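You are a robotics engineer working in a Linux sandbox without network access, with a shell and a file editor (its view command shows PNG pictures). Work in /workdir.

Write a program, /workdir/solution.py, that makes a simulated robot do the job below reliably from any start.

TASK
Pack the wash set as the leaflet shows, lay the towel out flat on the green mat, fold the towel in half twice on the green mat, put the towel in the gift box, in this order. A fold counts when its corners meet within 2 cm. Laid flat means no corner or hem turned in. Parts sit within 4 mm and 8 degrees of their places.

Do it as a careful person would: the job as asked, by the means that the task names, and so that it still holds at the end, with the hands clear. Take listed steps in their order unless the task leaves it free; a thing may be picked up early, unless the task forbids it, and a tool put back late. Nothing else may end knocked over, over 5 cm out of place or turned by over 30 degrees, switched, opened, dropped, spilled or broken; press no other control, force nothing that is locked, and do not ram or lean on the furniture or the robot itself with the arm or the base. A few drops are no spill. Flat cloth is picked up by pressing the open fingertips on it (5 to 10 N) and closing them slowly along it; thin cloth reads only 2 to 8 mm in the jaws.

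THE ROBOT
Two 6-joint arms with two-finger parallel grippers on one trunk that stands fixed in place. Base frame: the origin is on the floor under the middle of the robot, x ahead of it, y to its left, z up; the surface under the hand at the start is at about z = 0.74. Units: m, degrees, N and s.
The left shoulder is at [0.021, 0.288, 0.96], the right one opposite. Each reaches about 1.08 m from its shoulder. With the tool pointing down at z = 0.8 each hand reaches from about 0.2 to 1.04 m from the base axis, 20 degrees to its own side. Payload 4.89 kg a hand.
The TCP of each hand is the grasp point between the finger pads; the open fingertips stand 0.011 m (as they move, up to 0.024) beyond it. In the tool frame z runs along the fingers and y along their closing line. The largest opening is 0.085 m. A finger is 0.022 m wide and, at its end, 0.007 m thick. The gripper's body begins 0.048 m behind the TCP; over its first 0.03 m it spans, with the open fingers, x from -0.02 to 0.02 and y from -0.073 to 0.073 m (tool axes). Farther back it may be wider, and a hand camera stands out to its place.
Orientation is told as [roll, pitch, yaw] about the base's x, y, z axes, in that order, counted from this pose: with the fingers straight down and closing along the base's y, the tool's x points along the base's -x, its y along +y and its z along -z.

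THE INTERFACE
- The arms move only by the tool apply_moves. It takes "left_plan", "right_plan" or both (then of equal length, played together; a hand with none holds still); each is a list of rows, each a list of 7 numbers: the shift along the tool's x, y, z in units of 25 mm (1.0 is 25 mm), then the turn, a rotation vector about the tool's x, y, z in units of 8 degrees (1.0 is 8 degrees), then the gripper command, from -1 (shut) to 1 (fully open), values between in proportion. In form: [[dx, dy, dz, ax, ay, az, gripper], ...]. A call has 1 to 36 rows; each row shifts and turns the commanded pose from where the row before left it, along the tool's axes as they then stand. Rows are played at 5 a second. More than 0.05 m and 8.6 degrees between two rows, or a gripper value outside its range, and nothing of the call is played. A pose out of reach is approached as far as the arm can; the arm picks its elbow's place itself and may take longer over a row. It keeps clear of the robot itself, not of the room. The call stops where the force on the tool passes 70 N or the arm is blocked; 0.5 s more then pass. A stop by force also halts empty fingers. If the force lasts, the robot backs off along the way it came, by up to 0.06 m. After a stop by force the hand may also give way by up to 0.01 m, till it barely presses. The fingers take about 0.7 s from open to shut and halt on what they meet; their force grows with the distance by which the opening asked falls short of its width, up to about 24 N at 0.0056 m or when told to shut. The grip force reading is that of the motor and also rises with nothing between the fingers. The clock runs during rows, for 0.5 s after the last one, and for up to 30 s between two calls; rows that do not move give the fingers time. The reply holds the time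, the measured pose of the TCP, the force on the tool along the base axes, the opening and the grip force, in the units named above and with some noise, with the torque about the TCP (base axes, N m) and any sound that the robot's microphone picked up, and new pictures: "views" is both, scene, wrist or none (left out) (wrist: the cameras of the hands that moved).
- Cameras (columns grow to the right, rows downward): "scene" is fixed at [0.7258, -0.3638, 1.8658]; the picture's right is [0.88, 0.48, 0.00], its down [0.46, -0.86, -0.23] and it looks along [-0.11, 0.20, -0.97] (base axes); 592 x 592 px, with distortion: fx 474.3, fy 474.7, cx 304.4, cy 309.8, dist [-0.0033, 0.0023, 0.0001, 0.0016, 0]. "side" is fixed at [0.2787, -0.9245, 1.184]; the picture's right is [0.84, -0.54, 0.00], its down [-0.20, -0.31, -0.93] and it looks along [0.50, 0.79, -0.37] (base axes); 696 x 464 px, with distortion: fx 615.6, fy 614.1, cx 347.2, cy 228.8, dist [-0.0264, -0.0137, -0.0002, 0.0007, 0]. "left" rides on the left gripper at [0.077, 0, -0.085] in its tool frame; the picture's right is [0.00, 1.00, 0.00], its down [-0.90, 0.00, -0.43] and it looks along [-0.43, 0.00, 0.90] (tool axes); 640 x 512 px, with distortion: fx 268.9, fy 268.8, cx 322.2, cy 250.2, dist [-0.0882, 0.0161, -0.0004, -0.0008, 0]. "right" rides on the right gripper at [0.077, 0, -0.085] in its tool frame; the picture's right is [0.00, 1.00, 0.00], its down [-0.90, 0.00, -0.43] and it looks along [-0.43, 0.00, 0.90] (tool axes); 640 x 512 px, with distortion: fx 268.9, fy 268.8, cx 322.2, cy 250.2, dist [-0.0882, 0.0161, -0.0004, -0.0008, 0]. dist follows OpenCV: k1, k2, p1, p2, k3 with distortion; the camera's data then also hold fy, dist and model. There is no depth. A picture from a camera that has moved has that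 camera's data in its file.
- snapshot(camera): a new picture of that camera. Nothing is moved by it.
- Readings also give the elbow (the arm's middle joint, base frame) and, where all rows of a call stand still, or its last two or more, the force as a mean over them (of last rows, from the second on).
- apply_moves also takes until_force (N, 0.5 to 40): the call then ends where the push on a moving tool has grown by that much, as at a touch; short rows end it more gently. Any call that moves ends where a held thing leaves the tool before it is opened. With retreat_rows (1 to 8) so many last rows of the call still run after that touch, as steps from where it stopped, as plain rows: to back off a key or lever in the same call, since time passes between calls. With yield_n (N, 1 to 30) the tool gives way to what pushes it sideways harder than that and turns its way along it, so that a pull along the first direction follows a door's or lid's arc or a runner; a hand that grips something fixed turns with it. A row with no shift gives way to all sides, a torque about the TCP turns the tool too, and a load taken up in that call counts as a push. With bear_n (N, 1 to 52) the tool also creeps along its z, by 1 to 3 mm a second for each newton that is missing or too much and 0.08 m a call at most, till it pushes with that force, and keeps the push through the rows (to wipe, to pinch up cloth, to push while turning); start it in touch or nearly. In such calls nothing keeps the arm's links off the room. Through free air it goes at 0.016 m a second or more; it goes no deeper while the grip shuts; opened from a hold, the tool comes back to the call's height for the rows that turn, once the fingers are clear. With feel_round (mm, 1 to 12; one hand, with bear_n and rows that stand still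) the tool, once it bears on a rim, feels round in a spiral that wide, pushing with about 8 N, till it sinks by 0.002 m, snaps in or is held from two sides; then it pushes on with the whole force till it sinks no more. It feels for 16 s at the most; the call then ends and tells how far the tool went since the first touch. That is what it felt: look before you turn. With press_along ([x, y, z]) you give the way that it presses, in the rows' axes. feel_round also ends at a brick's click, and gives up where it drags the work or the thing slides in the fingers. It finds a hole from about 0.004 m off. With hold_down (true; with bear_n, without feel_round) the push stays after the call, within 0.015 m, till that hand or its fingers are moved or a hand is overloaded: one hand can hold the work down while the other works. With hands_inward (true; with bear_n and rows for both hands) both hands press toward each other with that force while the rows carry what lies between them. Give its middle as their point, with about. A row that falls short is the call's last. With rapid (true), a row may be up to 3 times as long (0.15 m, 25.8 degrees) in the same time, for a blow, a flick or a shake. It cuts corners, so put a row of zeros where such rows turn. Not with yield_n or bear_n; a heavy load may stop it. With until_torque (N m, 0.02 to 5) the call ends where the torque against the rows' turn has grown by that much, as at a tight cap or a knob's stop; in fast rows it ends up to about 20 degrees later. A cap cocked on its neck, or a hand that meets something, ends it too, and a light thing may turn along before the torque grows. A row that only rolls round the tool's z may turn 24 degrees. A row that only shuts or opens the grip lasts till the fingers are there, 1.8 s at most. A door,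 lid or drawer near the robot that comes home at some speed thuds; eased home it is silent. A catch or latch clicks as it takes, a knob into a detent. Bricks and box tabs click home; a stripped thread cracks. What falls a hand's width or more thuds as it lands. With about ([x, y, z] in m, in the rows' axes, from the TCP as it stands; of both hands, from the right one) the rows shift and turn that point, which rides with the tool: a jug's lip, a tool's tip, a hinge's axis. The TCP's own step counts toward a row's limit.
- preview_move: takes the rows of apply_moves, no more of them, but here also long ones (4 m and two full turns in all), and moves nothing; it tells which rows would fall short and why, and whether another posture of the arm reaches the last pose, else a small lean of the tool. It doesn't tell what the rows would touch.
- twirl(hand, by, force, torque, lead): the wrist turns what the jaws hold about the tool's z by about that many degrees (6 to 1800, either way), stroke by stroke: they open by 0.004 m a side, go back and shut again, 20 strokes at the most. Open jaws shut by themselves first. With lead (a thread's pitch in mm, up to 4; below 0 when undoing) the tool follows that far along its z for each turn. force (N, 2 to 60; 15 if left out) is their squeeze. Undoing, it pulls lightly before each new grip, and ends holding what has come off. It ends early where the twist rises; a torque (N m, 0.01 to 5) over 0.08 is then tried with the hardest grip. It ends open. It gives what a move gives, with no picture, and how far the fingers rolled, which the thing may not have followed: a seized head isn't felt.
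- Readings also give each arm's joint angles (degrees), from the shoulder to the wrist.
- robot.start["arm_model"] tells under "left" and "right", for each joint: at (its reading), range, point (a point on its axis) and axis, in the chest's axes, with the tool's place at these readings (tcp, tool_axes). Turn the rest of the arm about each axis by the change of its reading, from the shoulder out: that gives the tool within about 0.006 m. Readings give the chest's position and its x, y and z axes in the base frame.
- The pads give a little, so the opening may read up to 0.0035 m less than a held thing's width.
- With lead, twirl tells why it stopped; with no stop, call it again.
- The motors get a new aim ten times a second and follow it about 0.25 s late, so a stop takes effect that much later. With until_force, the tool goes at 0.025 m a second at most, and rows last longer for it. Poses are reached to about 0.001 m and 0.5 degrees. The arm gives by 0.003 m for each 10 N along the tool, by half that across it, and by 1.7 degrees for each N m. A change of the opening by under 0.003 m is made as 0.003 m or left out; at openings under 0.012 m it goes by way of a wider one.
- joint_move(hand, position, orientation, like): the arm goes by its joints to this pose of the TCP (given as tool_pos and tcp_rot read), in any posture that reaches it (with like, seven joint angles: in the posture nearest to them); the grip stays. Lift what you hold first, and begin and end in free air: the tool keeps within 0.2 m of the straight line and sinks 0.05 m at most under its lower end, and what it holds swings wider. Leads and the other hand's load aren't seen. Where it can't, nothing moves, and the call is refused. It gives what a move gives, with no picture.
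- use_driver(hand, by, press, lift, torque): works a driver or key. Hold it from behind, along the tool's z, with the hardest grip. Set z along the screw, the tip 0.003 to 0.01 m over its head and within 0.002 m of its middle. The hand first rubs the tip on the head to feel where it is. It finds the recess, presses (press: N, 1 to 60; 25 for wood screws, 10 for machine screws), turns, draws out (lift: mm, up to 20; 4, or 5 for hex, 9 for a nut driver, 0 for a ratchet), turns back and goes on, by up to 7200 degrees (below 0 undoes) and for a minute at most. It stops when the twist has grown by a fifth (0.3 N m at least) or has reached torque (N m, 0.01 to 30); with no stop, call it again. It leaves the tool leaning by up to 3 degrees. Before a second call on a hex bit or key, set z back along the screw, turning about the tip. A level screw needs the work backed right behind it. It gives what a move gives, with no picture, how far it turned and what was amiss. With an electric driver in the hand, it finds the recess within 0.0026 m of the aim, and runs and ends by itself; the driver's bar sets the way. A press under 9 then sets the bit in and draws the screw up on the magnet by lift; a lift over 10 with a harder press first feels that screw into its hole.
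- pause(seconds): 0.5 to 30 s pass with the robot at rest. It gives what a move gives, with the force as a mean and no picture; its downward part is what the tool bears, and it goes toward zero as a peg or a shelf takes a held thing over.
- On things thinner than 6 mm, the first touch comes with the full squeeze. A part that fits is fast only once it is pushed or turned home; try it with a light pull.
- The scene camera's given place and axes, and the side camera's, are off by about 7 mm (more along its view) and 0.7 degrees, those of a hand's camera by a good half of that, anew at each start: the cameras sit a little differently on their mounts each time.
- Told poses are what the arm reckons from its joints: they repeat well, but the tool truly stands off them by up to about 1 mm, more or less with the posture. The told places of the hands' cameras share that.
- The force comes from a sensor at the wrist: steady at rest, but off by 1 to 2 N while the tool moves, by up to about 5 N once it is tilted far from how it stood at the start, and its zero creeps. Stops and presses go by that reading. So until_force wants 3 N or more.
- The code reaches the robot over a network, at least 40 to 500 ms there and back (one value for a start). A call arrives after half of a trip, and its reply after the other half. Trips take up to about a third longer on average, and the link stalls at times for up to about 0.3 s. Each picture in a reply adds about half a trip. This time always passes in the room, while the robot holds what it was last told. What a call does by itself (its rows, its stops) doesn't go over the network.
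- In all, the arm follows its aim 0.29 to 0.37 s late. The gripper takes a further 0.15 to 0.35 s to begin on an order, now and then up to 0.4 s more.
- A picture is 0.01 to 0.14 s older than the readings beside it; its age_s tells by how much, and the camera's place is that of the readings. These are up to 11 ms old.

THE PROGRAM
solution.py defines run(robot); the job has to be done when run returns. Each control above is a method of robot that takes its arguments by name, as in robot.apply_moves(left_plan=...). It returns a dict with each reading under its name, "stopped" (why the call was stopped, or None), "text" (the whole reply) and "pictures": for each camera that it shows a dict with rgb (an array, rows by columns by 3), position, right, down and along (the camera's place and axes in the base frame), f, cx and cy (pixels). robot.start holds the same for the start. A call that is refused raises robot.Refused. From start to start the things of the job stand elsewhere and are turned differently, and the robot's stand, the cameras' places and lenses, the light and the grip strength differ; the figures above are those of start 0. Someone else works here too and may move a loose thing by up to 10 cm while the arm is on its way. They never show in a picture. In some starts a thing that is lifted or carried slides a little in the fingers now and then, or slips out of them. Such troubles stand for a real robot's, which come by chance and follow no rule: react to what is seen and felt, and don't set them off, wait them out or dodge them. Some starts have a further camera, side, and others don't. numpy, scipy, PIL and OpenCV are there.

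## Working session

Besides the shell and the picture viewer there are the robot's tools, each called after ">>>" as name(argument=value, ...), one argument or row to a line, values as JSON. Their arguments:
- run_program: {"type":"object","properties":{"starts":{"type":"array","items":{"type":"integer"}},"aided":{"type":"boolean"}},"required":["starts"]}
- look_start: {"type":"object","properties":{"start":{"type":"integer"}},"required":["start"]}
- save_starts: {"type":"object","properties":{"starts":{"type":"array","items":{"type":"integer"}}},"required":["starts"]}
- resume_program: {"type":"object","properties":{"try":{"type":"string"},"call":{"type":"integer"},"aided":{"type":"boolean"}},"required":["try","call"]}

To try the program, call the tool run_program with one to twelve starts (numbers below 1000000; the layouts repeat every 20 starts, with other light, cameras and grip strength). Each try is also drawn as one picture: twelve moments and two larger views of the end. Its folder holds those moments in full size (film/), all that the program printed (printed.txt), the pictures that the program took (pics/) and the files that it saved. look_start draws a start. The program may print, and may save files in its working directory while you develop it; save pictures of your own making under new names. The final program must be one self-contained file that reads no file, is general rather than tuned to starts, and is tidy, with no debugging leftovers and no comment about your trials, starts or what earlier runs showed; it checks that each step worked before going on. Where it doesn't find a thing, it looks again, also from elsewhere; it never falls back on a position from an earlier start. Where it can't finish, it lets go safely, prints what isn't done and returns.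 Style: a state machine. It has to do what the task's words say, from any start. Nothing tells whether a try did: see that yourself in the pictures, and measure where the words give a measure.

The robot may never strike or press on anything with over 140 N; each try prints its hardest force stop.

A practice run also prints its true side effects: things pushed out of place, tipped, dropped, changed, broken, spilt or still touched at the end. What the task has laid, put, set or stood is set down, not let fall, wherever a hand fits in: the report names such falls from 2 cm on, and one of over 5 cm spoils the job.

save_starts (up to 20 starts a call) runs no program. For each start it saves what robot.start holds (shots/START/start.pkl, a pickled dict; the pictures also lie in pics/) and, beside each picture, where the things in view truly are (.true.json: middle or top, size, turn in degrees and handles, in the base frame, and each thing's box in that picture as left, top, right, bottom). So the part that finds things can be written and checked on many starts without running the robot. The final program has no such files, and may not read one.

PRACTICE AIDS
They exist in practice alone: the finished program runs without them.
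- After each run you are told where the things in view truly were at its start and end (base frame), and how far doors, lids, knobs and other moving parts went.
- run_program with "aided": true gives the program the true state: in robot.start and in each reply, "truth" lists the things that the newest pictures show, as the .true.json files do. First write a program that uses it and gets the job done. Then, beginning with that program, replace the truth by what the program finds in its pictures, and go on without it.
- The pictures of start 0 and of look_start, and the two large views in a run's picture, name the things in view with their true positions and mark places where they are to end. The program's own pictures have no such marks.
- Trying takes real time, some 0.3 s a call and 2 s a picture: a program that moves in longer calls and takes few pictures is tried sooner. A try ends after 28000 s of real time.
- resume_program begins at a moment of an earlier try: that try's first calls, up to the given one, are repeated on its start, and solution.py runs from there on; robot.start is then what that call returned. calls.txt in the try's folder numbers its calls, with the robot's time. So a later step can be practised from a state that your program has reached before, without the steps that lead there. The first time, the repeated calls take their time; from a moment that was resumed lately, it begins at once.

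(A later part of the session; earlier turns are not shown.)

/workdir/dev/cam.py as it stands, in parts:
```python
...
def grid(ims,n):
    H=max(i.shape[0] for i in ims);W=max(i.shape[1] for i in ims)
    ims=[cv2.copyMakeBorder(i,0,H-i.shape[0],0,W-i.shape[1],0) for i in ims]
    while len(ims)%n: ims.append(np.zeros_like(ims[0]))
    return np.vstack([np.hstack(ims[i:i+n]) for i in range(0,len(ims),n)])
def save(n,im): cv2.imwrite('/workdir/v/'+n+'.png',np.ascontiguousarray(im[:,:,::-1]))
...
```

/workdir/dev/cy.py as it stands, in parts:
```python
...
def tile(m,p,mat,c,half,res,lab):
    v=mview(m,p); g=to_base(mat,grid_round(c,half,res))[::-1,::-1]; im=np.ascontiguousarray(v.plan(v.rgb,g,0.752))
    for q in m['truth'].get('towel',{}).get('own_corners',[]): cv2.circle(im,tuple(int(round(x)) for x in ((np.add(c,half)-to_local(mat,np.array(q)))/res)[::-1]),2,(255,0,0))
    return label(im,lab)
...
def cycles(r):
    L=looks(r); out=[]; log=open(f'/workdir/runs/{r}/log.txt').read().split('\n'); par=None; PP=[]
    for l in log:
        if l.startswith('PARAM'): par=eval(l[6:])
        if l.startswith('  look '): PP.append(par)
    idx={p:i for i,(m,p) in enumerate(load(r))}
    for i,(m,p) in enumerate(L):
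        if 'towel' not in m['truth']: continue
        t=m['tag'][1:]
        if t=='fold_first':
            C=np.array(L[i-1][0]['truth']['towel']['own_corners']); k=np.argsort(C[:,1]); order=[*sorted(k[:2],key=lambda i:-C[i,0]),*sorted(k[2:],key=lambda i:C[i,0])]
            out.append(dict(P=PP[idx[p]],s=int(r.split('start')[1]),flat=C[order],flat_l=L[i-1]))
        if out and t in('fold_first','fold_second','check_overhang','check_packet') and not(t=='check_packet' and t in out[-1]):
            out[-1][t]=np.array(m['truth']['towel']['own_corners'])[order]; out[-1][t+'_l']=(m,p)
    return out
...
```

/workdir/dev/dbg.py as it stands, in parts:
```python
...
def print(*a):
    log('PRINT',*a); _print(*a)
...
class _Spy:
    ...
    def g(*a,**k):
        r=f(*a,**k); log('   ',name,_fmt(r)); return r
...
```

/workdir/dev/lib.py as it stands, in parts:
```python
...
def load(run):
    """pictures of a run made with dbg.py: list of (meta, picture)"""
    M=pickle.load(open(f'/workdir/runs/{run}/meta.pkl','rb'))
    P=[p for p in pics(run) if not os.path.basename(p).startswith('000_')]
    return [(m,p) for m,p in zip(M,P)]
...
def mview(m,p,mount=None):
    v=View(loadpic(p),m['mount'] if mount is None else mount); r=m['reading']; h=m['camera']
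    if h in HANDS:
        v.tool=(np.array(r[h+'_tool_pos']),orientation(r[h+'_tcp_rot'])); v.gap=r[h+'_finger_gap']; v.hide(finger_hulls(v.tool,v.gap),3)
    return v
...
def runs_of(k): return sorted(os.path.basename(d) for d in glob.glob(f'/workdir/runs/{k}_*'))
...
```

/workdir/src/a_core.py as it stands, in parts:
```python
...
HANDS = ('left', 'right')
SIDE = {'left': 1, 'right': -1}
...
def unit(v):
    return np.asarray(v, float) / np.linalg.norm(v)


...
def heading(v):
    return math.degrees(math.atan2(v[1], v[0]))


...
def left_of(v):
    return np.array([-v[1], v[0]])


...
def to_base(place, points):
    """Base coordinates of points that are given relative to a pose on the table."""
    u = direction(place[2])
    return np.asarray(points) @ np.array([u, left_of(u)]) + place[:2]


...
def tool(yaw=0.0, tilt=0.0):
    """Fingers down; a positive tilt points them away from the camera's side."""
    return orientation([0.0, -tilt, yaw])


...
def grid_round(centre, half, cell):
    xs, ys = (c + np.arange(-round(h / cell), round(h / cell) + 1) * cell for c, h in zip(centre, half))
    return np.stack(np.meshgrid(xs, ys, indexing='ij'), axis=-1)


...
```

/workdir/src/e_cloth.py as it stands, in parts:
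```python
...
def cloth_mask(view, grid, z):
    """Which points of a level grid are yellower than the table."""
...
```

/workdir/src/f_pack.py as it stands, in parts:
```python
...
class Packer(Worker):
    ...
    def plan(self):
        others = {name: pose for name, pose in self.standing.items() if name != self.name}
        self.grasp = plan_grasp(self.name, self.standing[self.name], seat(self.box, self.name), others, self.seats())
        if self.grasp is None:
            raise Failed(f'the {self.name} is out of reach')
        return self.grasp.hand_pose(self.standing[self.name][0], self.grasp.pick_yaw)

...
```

View /workdir/v/a.png

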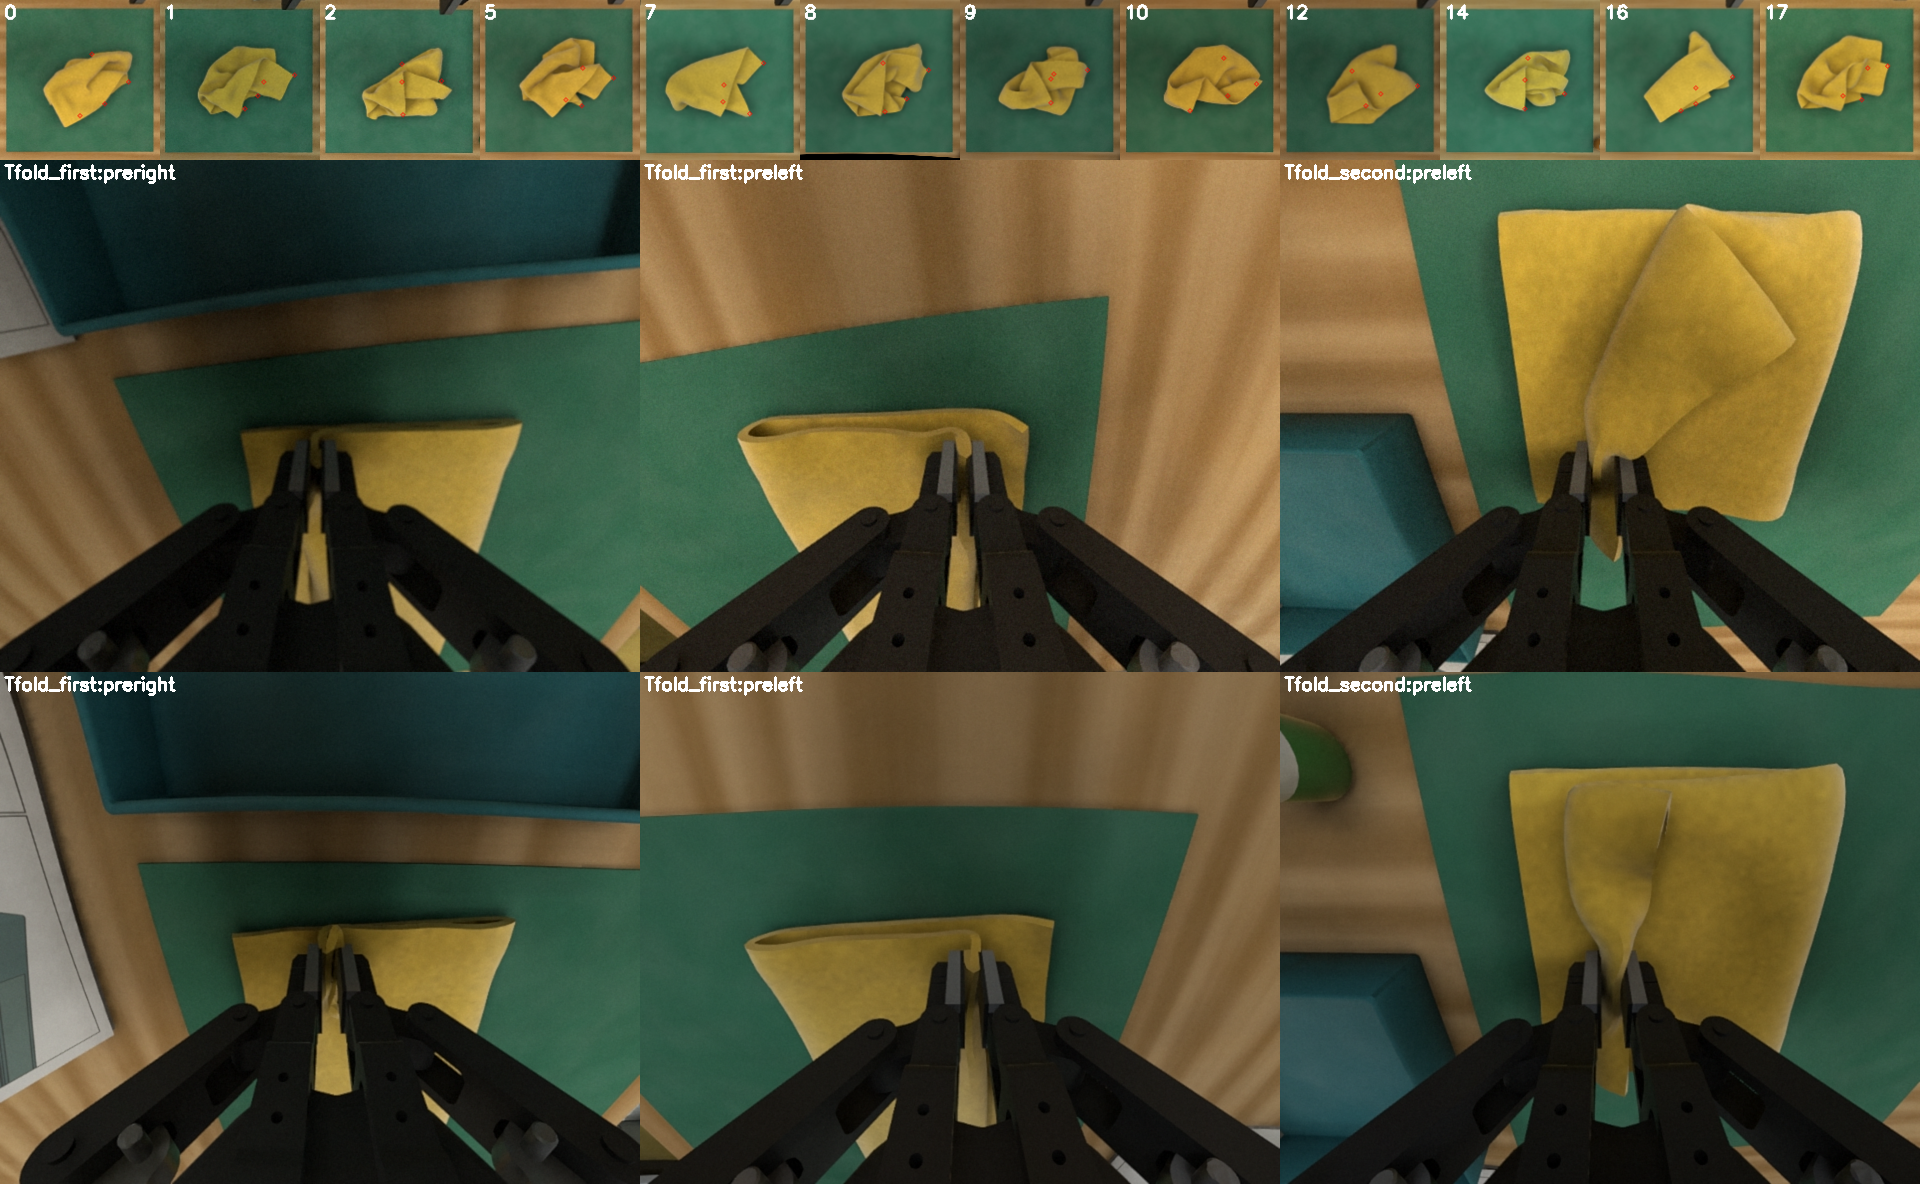

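```bash
cd /workdir/dev; cat > t33.py <<'E'
from cy import *
def span(v,origin,out,lane,z,half=.006):
    "cloth extent along out, in a lane"
    fr=np.array([*origin,heading(out)]); g=grid_round((-.04,lane),(.13,half),.0005); G=to_base(fr,g)
    big=to_base(fr,grid_round((-.04,0),(.16,.12),.004))
    m=cloth_mask(v,G,z); cols=m.mean(1)>.5; xs=g[cols,0,0]
    return (xs.min(),xs.max()) if len(xs) else (np.nan,np.nan)
D={'right':[],'left':[],'two':[]}
for r in runs_of(sys.argv[1]):
    s=int(r.split('start')[1]); L=load(r); pre=[x for x in L if ':pre' in x[0]['tag']]; cs=cycles(r)
    for k,c in enumerate(cs):
        F=c['flat'][:,:2]; out=unit(F[0]-F[1]+F[3]-F[2]); C=c['fold_first'][:,:2]
        for (m,p),(a,b) in zip(pre[3*k:3*k+2],((1,0),(2,3))):
            v=mview(m,p); h=m['camera']; tip=(v.tool[0]+v.tool[1][:,2]*.0245)[:2]
            lo,hi=span(v,tip,out,SIDE[h]*.0,.749); lo2,hi2=span(v,tip,out,SIDE[h]*.008,.746,.003)
            far=(np.array(m['truth']['towel']['own_corners'])[:,:2]-tip)@out
            D[h].append([(C[a]-C[b])@out,lo,hi2,(F[b]-tip)@out,v.gap,np.linalg.norm(F[a]-F[b])])
        m,p=pre[3*k+2]; v=mview(m,p); tip=(v.tool[0]+v.tool[1][:,2]*.0245)[:2]; out=-v.tool[1][:,1]; out=unit(out[:2]); C=c['fold_second'][:,:2]
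        g2=c['P']['grip2']; x=[span(v,tip,out,l,.752) for l in (g2-.035,g2-.125)]
        D['two'].append([(C[3]-C[0])@out,x[0][0],x[1][0],x[1][1],v.gap,g2,(C[2]-C[0])@out,(C[3]-C[0])@left_of(out),(C[2]-C[0])@left_of(out)])
def reg(name,y,*X):
    X=np.column_stack([np.ones(len(y)),*X]); ok=np.isfinite(X).all(1); b=np.linalg.lstsq(X[ok],y[ok],rcond=None)[0]; print(name,ok.sum(),np.round(b,2),'sd %.1f -> %.1f'%(y[ok].std(),(y-X@b)[ok].std()))
for h in HANDS:
    A=np.array(D[h])*1000; print(h,np.nanmean(A,0).round(1),np.nanstd(A,0).round(1)); reg(' crease',A[:,0],A[:,1]); reg(' far-crease',A[:,0],A[:,2]-A[:,1]); reg(' both',A[:,0],A[:,1],A[:,2]);reg(' truefar',A[:,0],A[:,1],A[:,3]); reg(' +gap',A[:,0],A[:,1],A[:,3],A[:,4])
A=np.array(D['two'])*1000; print(np.nanmean(A,0).round(1),np.nanstd(A,0).round(1))
for n,k in(('L4',0),('L3',6),('L4x',7),('L3x',8)): reg(n,A[:,k],A[:,1],A[:,2],A[:,3]); reg(n,A[:,k],A[:,1],A[:,2],A[:,3],A[:,4],A[:,5])
E
python3 t33.py 018
```

```text
left [   1.8 -106.    37.2   46.5    5.2  294.4] [5.6 6.5 5.8 4.4 0.8 2. ]
 crease 22 [-41.04  -0.4 ] sd 5.6 -> 4.9
 far-crease 22 [0.56 0.01] sd 5.6 -> 5.6
 both 22 [ 1.7  -0.14 -0.39] sd 5.6 -> 4.7
 truefar 22 [-15.35  -0.3   -0.31] sd 5.6 -> 4.8
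 +gap 22 [-38.11  -0.52  -1.07   6.54] sd 5.6 -> 4.0
right [  0.3 -97.   35.4  43.7   5.5 292.4] [ 4.8 10.  11.4  4.9  1.2  2.8]
 crease 22 [-5.35 -0.06] sd 4.8 -> 4.8
 far-crease 22 [-23.19   0.18] sd 4.8 -> 4.4
 both 22 [-21.45  -0.15   0.19] sd 4.8 -> 4.4
 truefar 22 [-34.24  -0.17   0.41] sd 4.8 -> 4.5
 +gap 22 [-34.39  -0.16   0.47  -0.3 ] sd 4.8 -> 4.5
[  -4.4 -108.4 -107.2   41.2    7.7   55.     7.3   -1.7   -1.4] [ 6.8  3.6  5.4  4.3  1.  10.   6.6  7.1  5.2]
L4 22 [134.35   0.55   0.29  -1.17] sd 6.8 -> 5.9
L4 22 [ 1.4256e+02  6.1000e-01  3.1000e-01 -1.2200e+00  4.3000e-01 -3.0000e-02] sd 6.8 -> 5.9
L3 22 [ 1.1985e+02  7.0000e-01 -8.0000e-02 -1.0900e+00] sd 6.6 -> 5.3
L3 22 [ 1.2975e+02  8.9000e-01 -1.2000e-01 -1.1600e+00  1.2000e+00  1.0000e-02] sd 6.6 -> 5.2
L4x 22 [-83.05  -0.47  -0.18   0.26] sd 7.1 -> 6.9
L4x 22 [-105.46   -0.35   -0.37    0.36    0.37    0.16] sd 7.1 -> 6.7
L3x 22 [-14.87  -0.49   0.16  -0.55] sd 5.2 -> 4.1
L3x 22 [-34.4   -0.48   0.05  -0.45  -0.22   0.11] sd 5.2 -> 4.0
```

```bash
cd /workdir/dev; cat > t34.py <<'E'
from cy import *
D={'right':[],'left':[],'two':[]}; R=[]
def ext(v,tip,out,lanes,z,show=False):
    fr=np.array([*tip,heading(out)]); g=grid_round((-.04,np.mean(lanes)),(.11,abs(lanes[1]-lanes[0])/2),.0005); G=to_base(fr,g)
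    m=cv2.morphologyEx(cloth_mask(v,G,z).astype(np.uint8),cv2.MORPH_OPEN,np.ones((3,3)))>0; xs=g[m][:,0]
    if show: im=v.plan(v.rgb,G,z).copy(); im[~m]//=2; R.append(im)
    return (xs.min(),xs.max()) if len(xs) else (np.nan,np.nan)
for r in runs_of(sys.argv[1]):
    s=int(r.split('start')[1]); L=load(r); pre=[x for x in L if ':pre' in x[0]['tag']]; cs=cycles(r)
    for k,c in enumerate(cs):
        F=c['flat'][:,:2]; out=unit(F[0]-F[1]+F[3]-F[2]); C=c['fold_first'][:,:2]
        for (m,p),(a,b) in zip(pre[3*k:3*k+2],((1,0),(2,3))):
            v=mview(m,p); h=m['camera']; tip=(v.tool[0]+v.tool[1][:,2]*.0245)[:2]
            lo,_=ext(v,tip,out,SIDE[h]*np.array([-.015,.035]),.748,h=='right'); _,hi=ext(v,tip,out,SIDE[h]*np.array([0,.035]),.745)
            T=np.array(m['truth']['towel']['own_corners'])[:,:2]; far=T[np.linalg.norm(T-C[b],axis=1).argmin()]
            D[h].append([(C[a]-C[b])@out,lo,hi,(C[b]-tip)@out,(F[b]-tip)@out,(C[a]-tip)@out,v.gap,np.linalg.norm(F[a]-F[b]),v.tool[1][2,2]])
def reg(name,y,*X):
    X=np.column_stack([np.ones(len(y)),*X]); ok=np.isfinite(X).all(1); b=np.linalg.lstsq(X[ok],y[ok],rcond=None)[0]; print(name,ok.sum(),np.round(b,2),'sd %.1f -> %.1f'%(y[ok].std(),(y-X@b)[ok].std()))
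np.set_printoptions(suppress=True,linewidth=150)
for h in HANDS:
    A=np.array(D[h])*1000; print(h,'off lo hi far_after far_before hem gap L'); print(A[:,:8].round(0).astype(int).T)
    reg(' far-crease',A[:,0],A[:,2]-A[:,1]); reg(' both',A[:,0],A[:,1],A[:,2]); reg(' hem',A[:,5],A[:,1]); reg(' hem',A[:,5],A[:,6])
save('a',grid(R,22))
E
python3 t34.py 018
```

```text
left off lo hi far_after far_before hem gap L
[[   5    4   -1   -4   -9    1    9   -1    7   -1   13   -2    9    2    7    5   -6   -8   -2    1    4    7]
 [-112 -107 -116 -104 -103 -118 -112 -100 -110 -104 -113 -106 -116 -113 -112 -110 -110 -112 -103  -99 -107 -114]
 [  33   46   38   43   45   31   38   42   39   38   33   43   27   35   32   31   40   40   42   51   42   33]
 [  34   43   37   38   43   31   34   38   35   37   29   38   28   35   30   26   38   39   37   47   37   31]
 [  40   52   52   43   51   37   48   51   43   45   44   51   42   48   45   45   49   51   43   53   49   42]
 [  39   47   36   34   34   32   43   37   42   36   42   37   37   37   37   31   32   30   35   48   41   38]
 [   5    6    5    5    5    4    5    6    5    4    5    6    4    5    5    5    5    5    5    7    6    4]
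 [ 294  296  298  293  293  292  295  295  295  297  296  293  296  293  295  294  295  296  292  288  294  295]]
 far-crease 22 [42.87 -0.28] sd 5.6 -> 5.5
 both 22 [11.32 -0.07 -0.45] sd 5.6 -> 4.8
 hem 22 [59.16  0.2 ] sd 4.6 -> 4.5
 hem 22 [21.88  2.99] sd 4.6 -> 4.0
right off lo hi far_after far_before hem gap L
[[   0    0   -1   -7   -9    9   -5    7    1    5    0    2    5    8   -3    1   -4   -6   -1    7   -2    0]
 [-104 -100 -114 -112 -112 -110  -94 -100  -89 -109  -99 -103 -110 -112  -96 -101 -113 -112 -105 -110  -95 -106]
 [  40   46   40   35   43   31   52   48   54   38   54   44   40   34   50   49   35   36   42   38   52   42]
 [  38   46   38   33   41   25   54   45   52   35   51   41   40   35   50   49   33   36   41   38   53   43]
 [  39   50   38   34   42   40   49   49   45   38   48   38   48   49   49   48   38   39   42   43   48   49]
 [  38   46   37   26   32   34   49   52   53   40   51   43   45   43   47   50   29   30   40   45   51   43]
 [   5    6    4    3    5    5    7    6    6    4    7    5    6    7    7    6    4    4    4    5    7    7]
 [ 290  293  298  287  296  293  290  293  293  292  292  293  292  293  289  287  292  297  292  296  290  294]]
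 far-crease 22 [83.06 -0.56] sd 4.8 -> 4.4
 both 22 [84.19  0.53 -0.66] sd 4.8 -> 4.4
 hem 22 [134.24   0.88] sd 7.8 -> 4.6
 hem 22 [14.62  4.97] sd 7.8 -> 4.8
```

View /workdir/v/a.png

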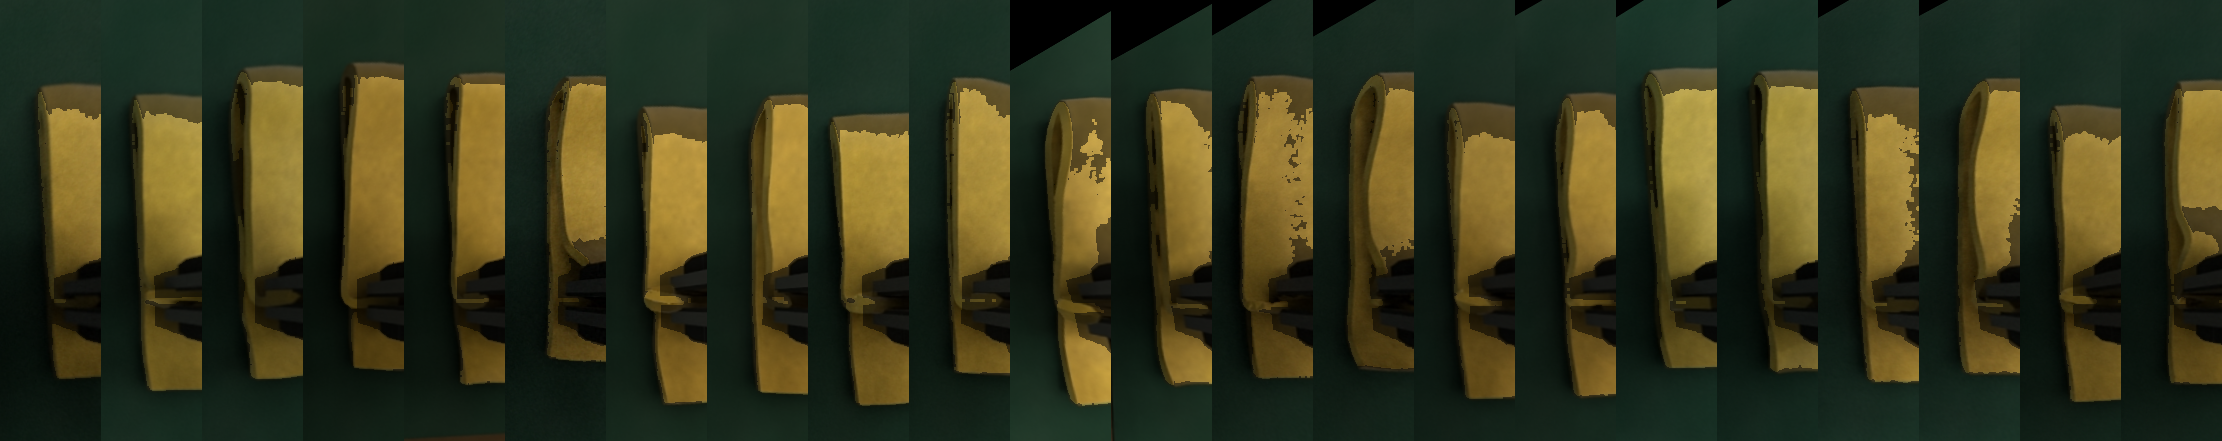

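```bash
cd /workdir/dev; sed -i 's/cloth_mask(v,G,z).astype(np.uint8)/((v.plan(redness(v.rgb),G,z)>0)\&(v.plan(v.rgb,G,z)[...,0]>35)\&(v.plan(v.hidden,G,z)==0)).astype(np.uint8)/' t34.py; sed -i 's/print(A\[:,:8\].round(0).astype(int).T)/print(A[:,:3].round(0).astype(int).T)/' t34.py; cat >> t34.py <<'E'
D=[]
for r in runs_of(sys.argv[1]):
    s=int(r.split('start')[1]); L=load(r); pre=[x for x in L if ':pre' in x[0]['tag']]; cs=cycles(r)
    for k,c in enumerate(cs):
        m,p=pre[3*k+2]; v=mview(m,p); tip=(v.tool[0]+v.tool[1][:,2]*.0245)[:2]; out=unit(-v.tool[1][:2,1]); C=c['fold_second'][:,:2]; g2=c['P']['grip2']
        a=ext(v,tip,out,np.array([g2-.04,g2-.02]),.753); b=ext(v,tip,out,np.array([g2-.13,g2-.11]),.753); h=ext(v,tip,out,np.array([g2-.11,g2-.08]),.748)[1]
        C1=c['fold_first'][:,:2]
        D.append([(C[3]-C[0])@out,(C[2]-C[0])@out,(C[3]+C[2]-2*C[0])@left_of(out)/2,a[0],b[0],h,v.gap,g2,(C[0]-tip)@out,(C[3]-tip)@out,(C1[2]-C1[3])[1],(C1[2]-C1[3])[0]])
A=np.array(D)*1000; print(A.round(0).astype(int).T[[0,1,2,3,4,5,7,8,9]])
for n,k in(('L4',0),('L3',1),('x',2)): reg(n,A[:,k],A[:,3],A[:,4],A[:,5]); reg(n,A[:,k],A[:,3],A[:,4],A[:,5],A[:,6],A[:,7]); reg(n+' f1',A[:,k],A[:,10],A[:,11])
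E
python3 t34.py 018
```

```text
left off lo hi far_after far_before hem gap L
[[   5    4   -1   -4   -9    1    9   -1    7   -1   13   -2    9    2    7    5   -6   -8   -2    1    4    7]
 [-120 -111 -118 -112 -110 -124 -116 -107 -116 -112 -118 -111 -120 -120 -120 -116 -116 -118 -112 -106 -113 -122]
 [  70   46   38   42   70   70   38   42   39   40   34   45   29   70   33   32   40   40   44   52   43   34]]
 far-crease 22 [14.15 -0.08] sd 5.6 -> 5.5
 both 22 [-44.43  -0.46  -0.15] sd 5.6 -> 4.7
 hem 22 [74.94  0.33] sd 4.6 -> 4.3
 hem 22 [21.88  2.99] sd 4.6 -> 4.0
right off lo hi far_after far_before hem gap L
[[   0    0   -1   -7   -9    9   -5    7    1    5    0    2    5    8   -3    1   -4   -6   -1    7   -2    0]
 [-108 -103 -116 -118 -113 -112  -97 -103  -94 -111 -101 -106 -112 -114  -99 -104 -115 -114 -107 -111  -98 -110]
 [  40   46   40   35   70   31   53   48   54   38   54   70   40   36   50   50   34   37   42   38   52   42]]
 far-crease 22 [31.79 -0.21] sd 4.8 -> 4.5
 both 22 [28.33  0.17 -0.21] sd 4.8 -> 4.4
 hem 22 [143.61   0.95] sd 7.8 -> 4.2
 hem 22 [14.62  4.97] sd 7.8 -> 4.8
[[  -5  -11  -11   -2   -9  -12   -4   -5    0   -9    7    0   -4  -14    1   -2  -17    0   -9   -5    6   10]
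 [   4    0    3    6    2    6    1    9   11    3   13   16    8    4    7    7   -9   15    5   15   12   23]
 [  -4    3    0   -4  -10    6   -8   12   -6    4  -10   -1   -1    3   -5   -3    2   -8   -1    3   -1   -5]
 [-116 -116 -110 -112 -112 -112 -115 -121 -117 -114 -118 -118 -116 -112 -116 -116 -111 -106 -116 -118 -115 -113]
 [-113 -111 -116 -120 -109 -111 -109 -118 -116 -112 -117 -120 -117 -115 -113 -118 -107 -107 -117 -122 -109 -114]
 [  44   42   42   45   48   48   47   34   40   44   42   40   41   43   42   40   48   49   40   38   43   34]
 [  45   65   45   45   65   65   65   65   45   45   45   65   45   45   65   45   65   45   45   65   65   65]
 [  38   41   45   41   37   46   36   36   37   43   33   36   37   47   36   38   45   45   43   41   35   32]
 [  33   30   34   39   29   34   32   31   37   34   40   36   33   33   37   36   28   45   34   36   41   42]]
L4 22 [57.   -0.03  0.25 -0.85] sd 6.8 -> 6.2
L4 22 [51.23 -0.24  0.34 -0.83 -0.91 -0.04] sd 6.8 -> 6.1
L4 f1 22 [-9.66 -0.69  0.37] sd 6.8 -> 5.7
L3 22 [112.55   0.62  -0.14  -1.18] sd 6.6 -> 5.3
L3 22 [112.47   0.79  -0.24  -1.17   0.55   0.06] sd 6.6 -> 5.2
L3 f1 22 [9.74 0.47 0.48] sd 6.6 -> 6.3
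x 22 [19.94 -0.09  0.11 -0.47] sd 5.3 -> 5.0
x 22 [18.13  0.17 -0.07 -0.45  0.78  0.1 ] sd 5.3 -> 4.8
x f1 22 [8.24 1.52 0.32] sd 5.3 -> 4.0
```

```bash
cd /workdir; ls; ls src dev runs | head -150; wc -l src/*
```

```text
__pycache__
dev
pics
runs
shots
solution.py
src
start0
v
dev:
base0.py
cam.py
cy.py
cyc.py
dbg.py
e1.py
e2.py
e3.py
e4.py
e5.py
e6.py
e7.py
full.py
g_towel_014.py
g_towel_016.py
ik.py
lib.py
meas.py
mk.py
mock.py
mont.py
moved.py
p1.py
p2.py
seq.py
t1.py
t10.py
t11.py
t12.py
t13.py
t14.py
t15.py
t16.py
t17.py
t18.py
t19.py
t2.py
t20.py
t21.py
t22.py
t23.py
t24.py
t25.py
t26.py
t27.py
t28.py
t29.py
t3.py
t30.py
t31.py
t32.py
t33.py
t34.py
t4.py
t5.py
t6.py
t7.py
t8.py
t9.py
tow.py
tr.py
v1.py
v2.py
v3.py
v4.py
v5.py
v6.py
w1.py
ws.py
wt.py

runs:
002_start0
003_start0
003_start3
003_start7
003_start8
004_start0
004_start19
004_start3
004_start6
005_start0
005_start1
005_start10
005_start3
005_start6
005_start8
006_start0
006_start1
006_start10
006_start12
006_start13
006_start16
006_start2
006_start4
006_start5
006_start9
007_start0
007_start1
007_start10
007_start2
007_start3
007_start4
007_start6
007_start8
008_start20
008_start22
008_start26
008_start27
008_start30
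008_start31
008_start33
008_start38
009_start22
009_start27
009_start33
009_start34
009_start35
009_start37
009_start46
009_start58
010_start46
010_start58
011_start0
011_start1
011_start2
011_start6
012_start10
012_start14
012_start17
012_start3
012_start4
012_start7
012_start8
012_start9
013_start0
013_start1
013_start11
013_start12
013_start13
013_start16
013_start19
013_start2
013_start5
013_start6
014_start10
014_start14
014_start15
014_start17
  288 src/a_core.py
  132 src/b_marks.py
  135 src/c_items.py
  176 src/d_see.py
  116 src/e_cloth.py
  264 src/f_pack.py
  461 src/g_towel.py
 1572 total
```

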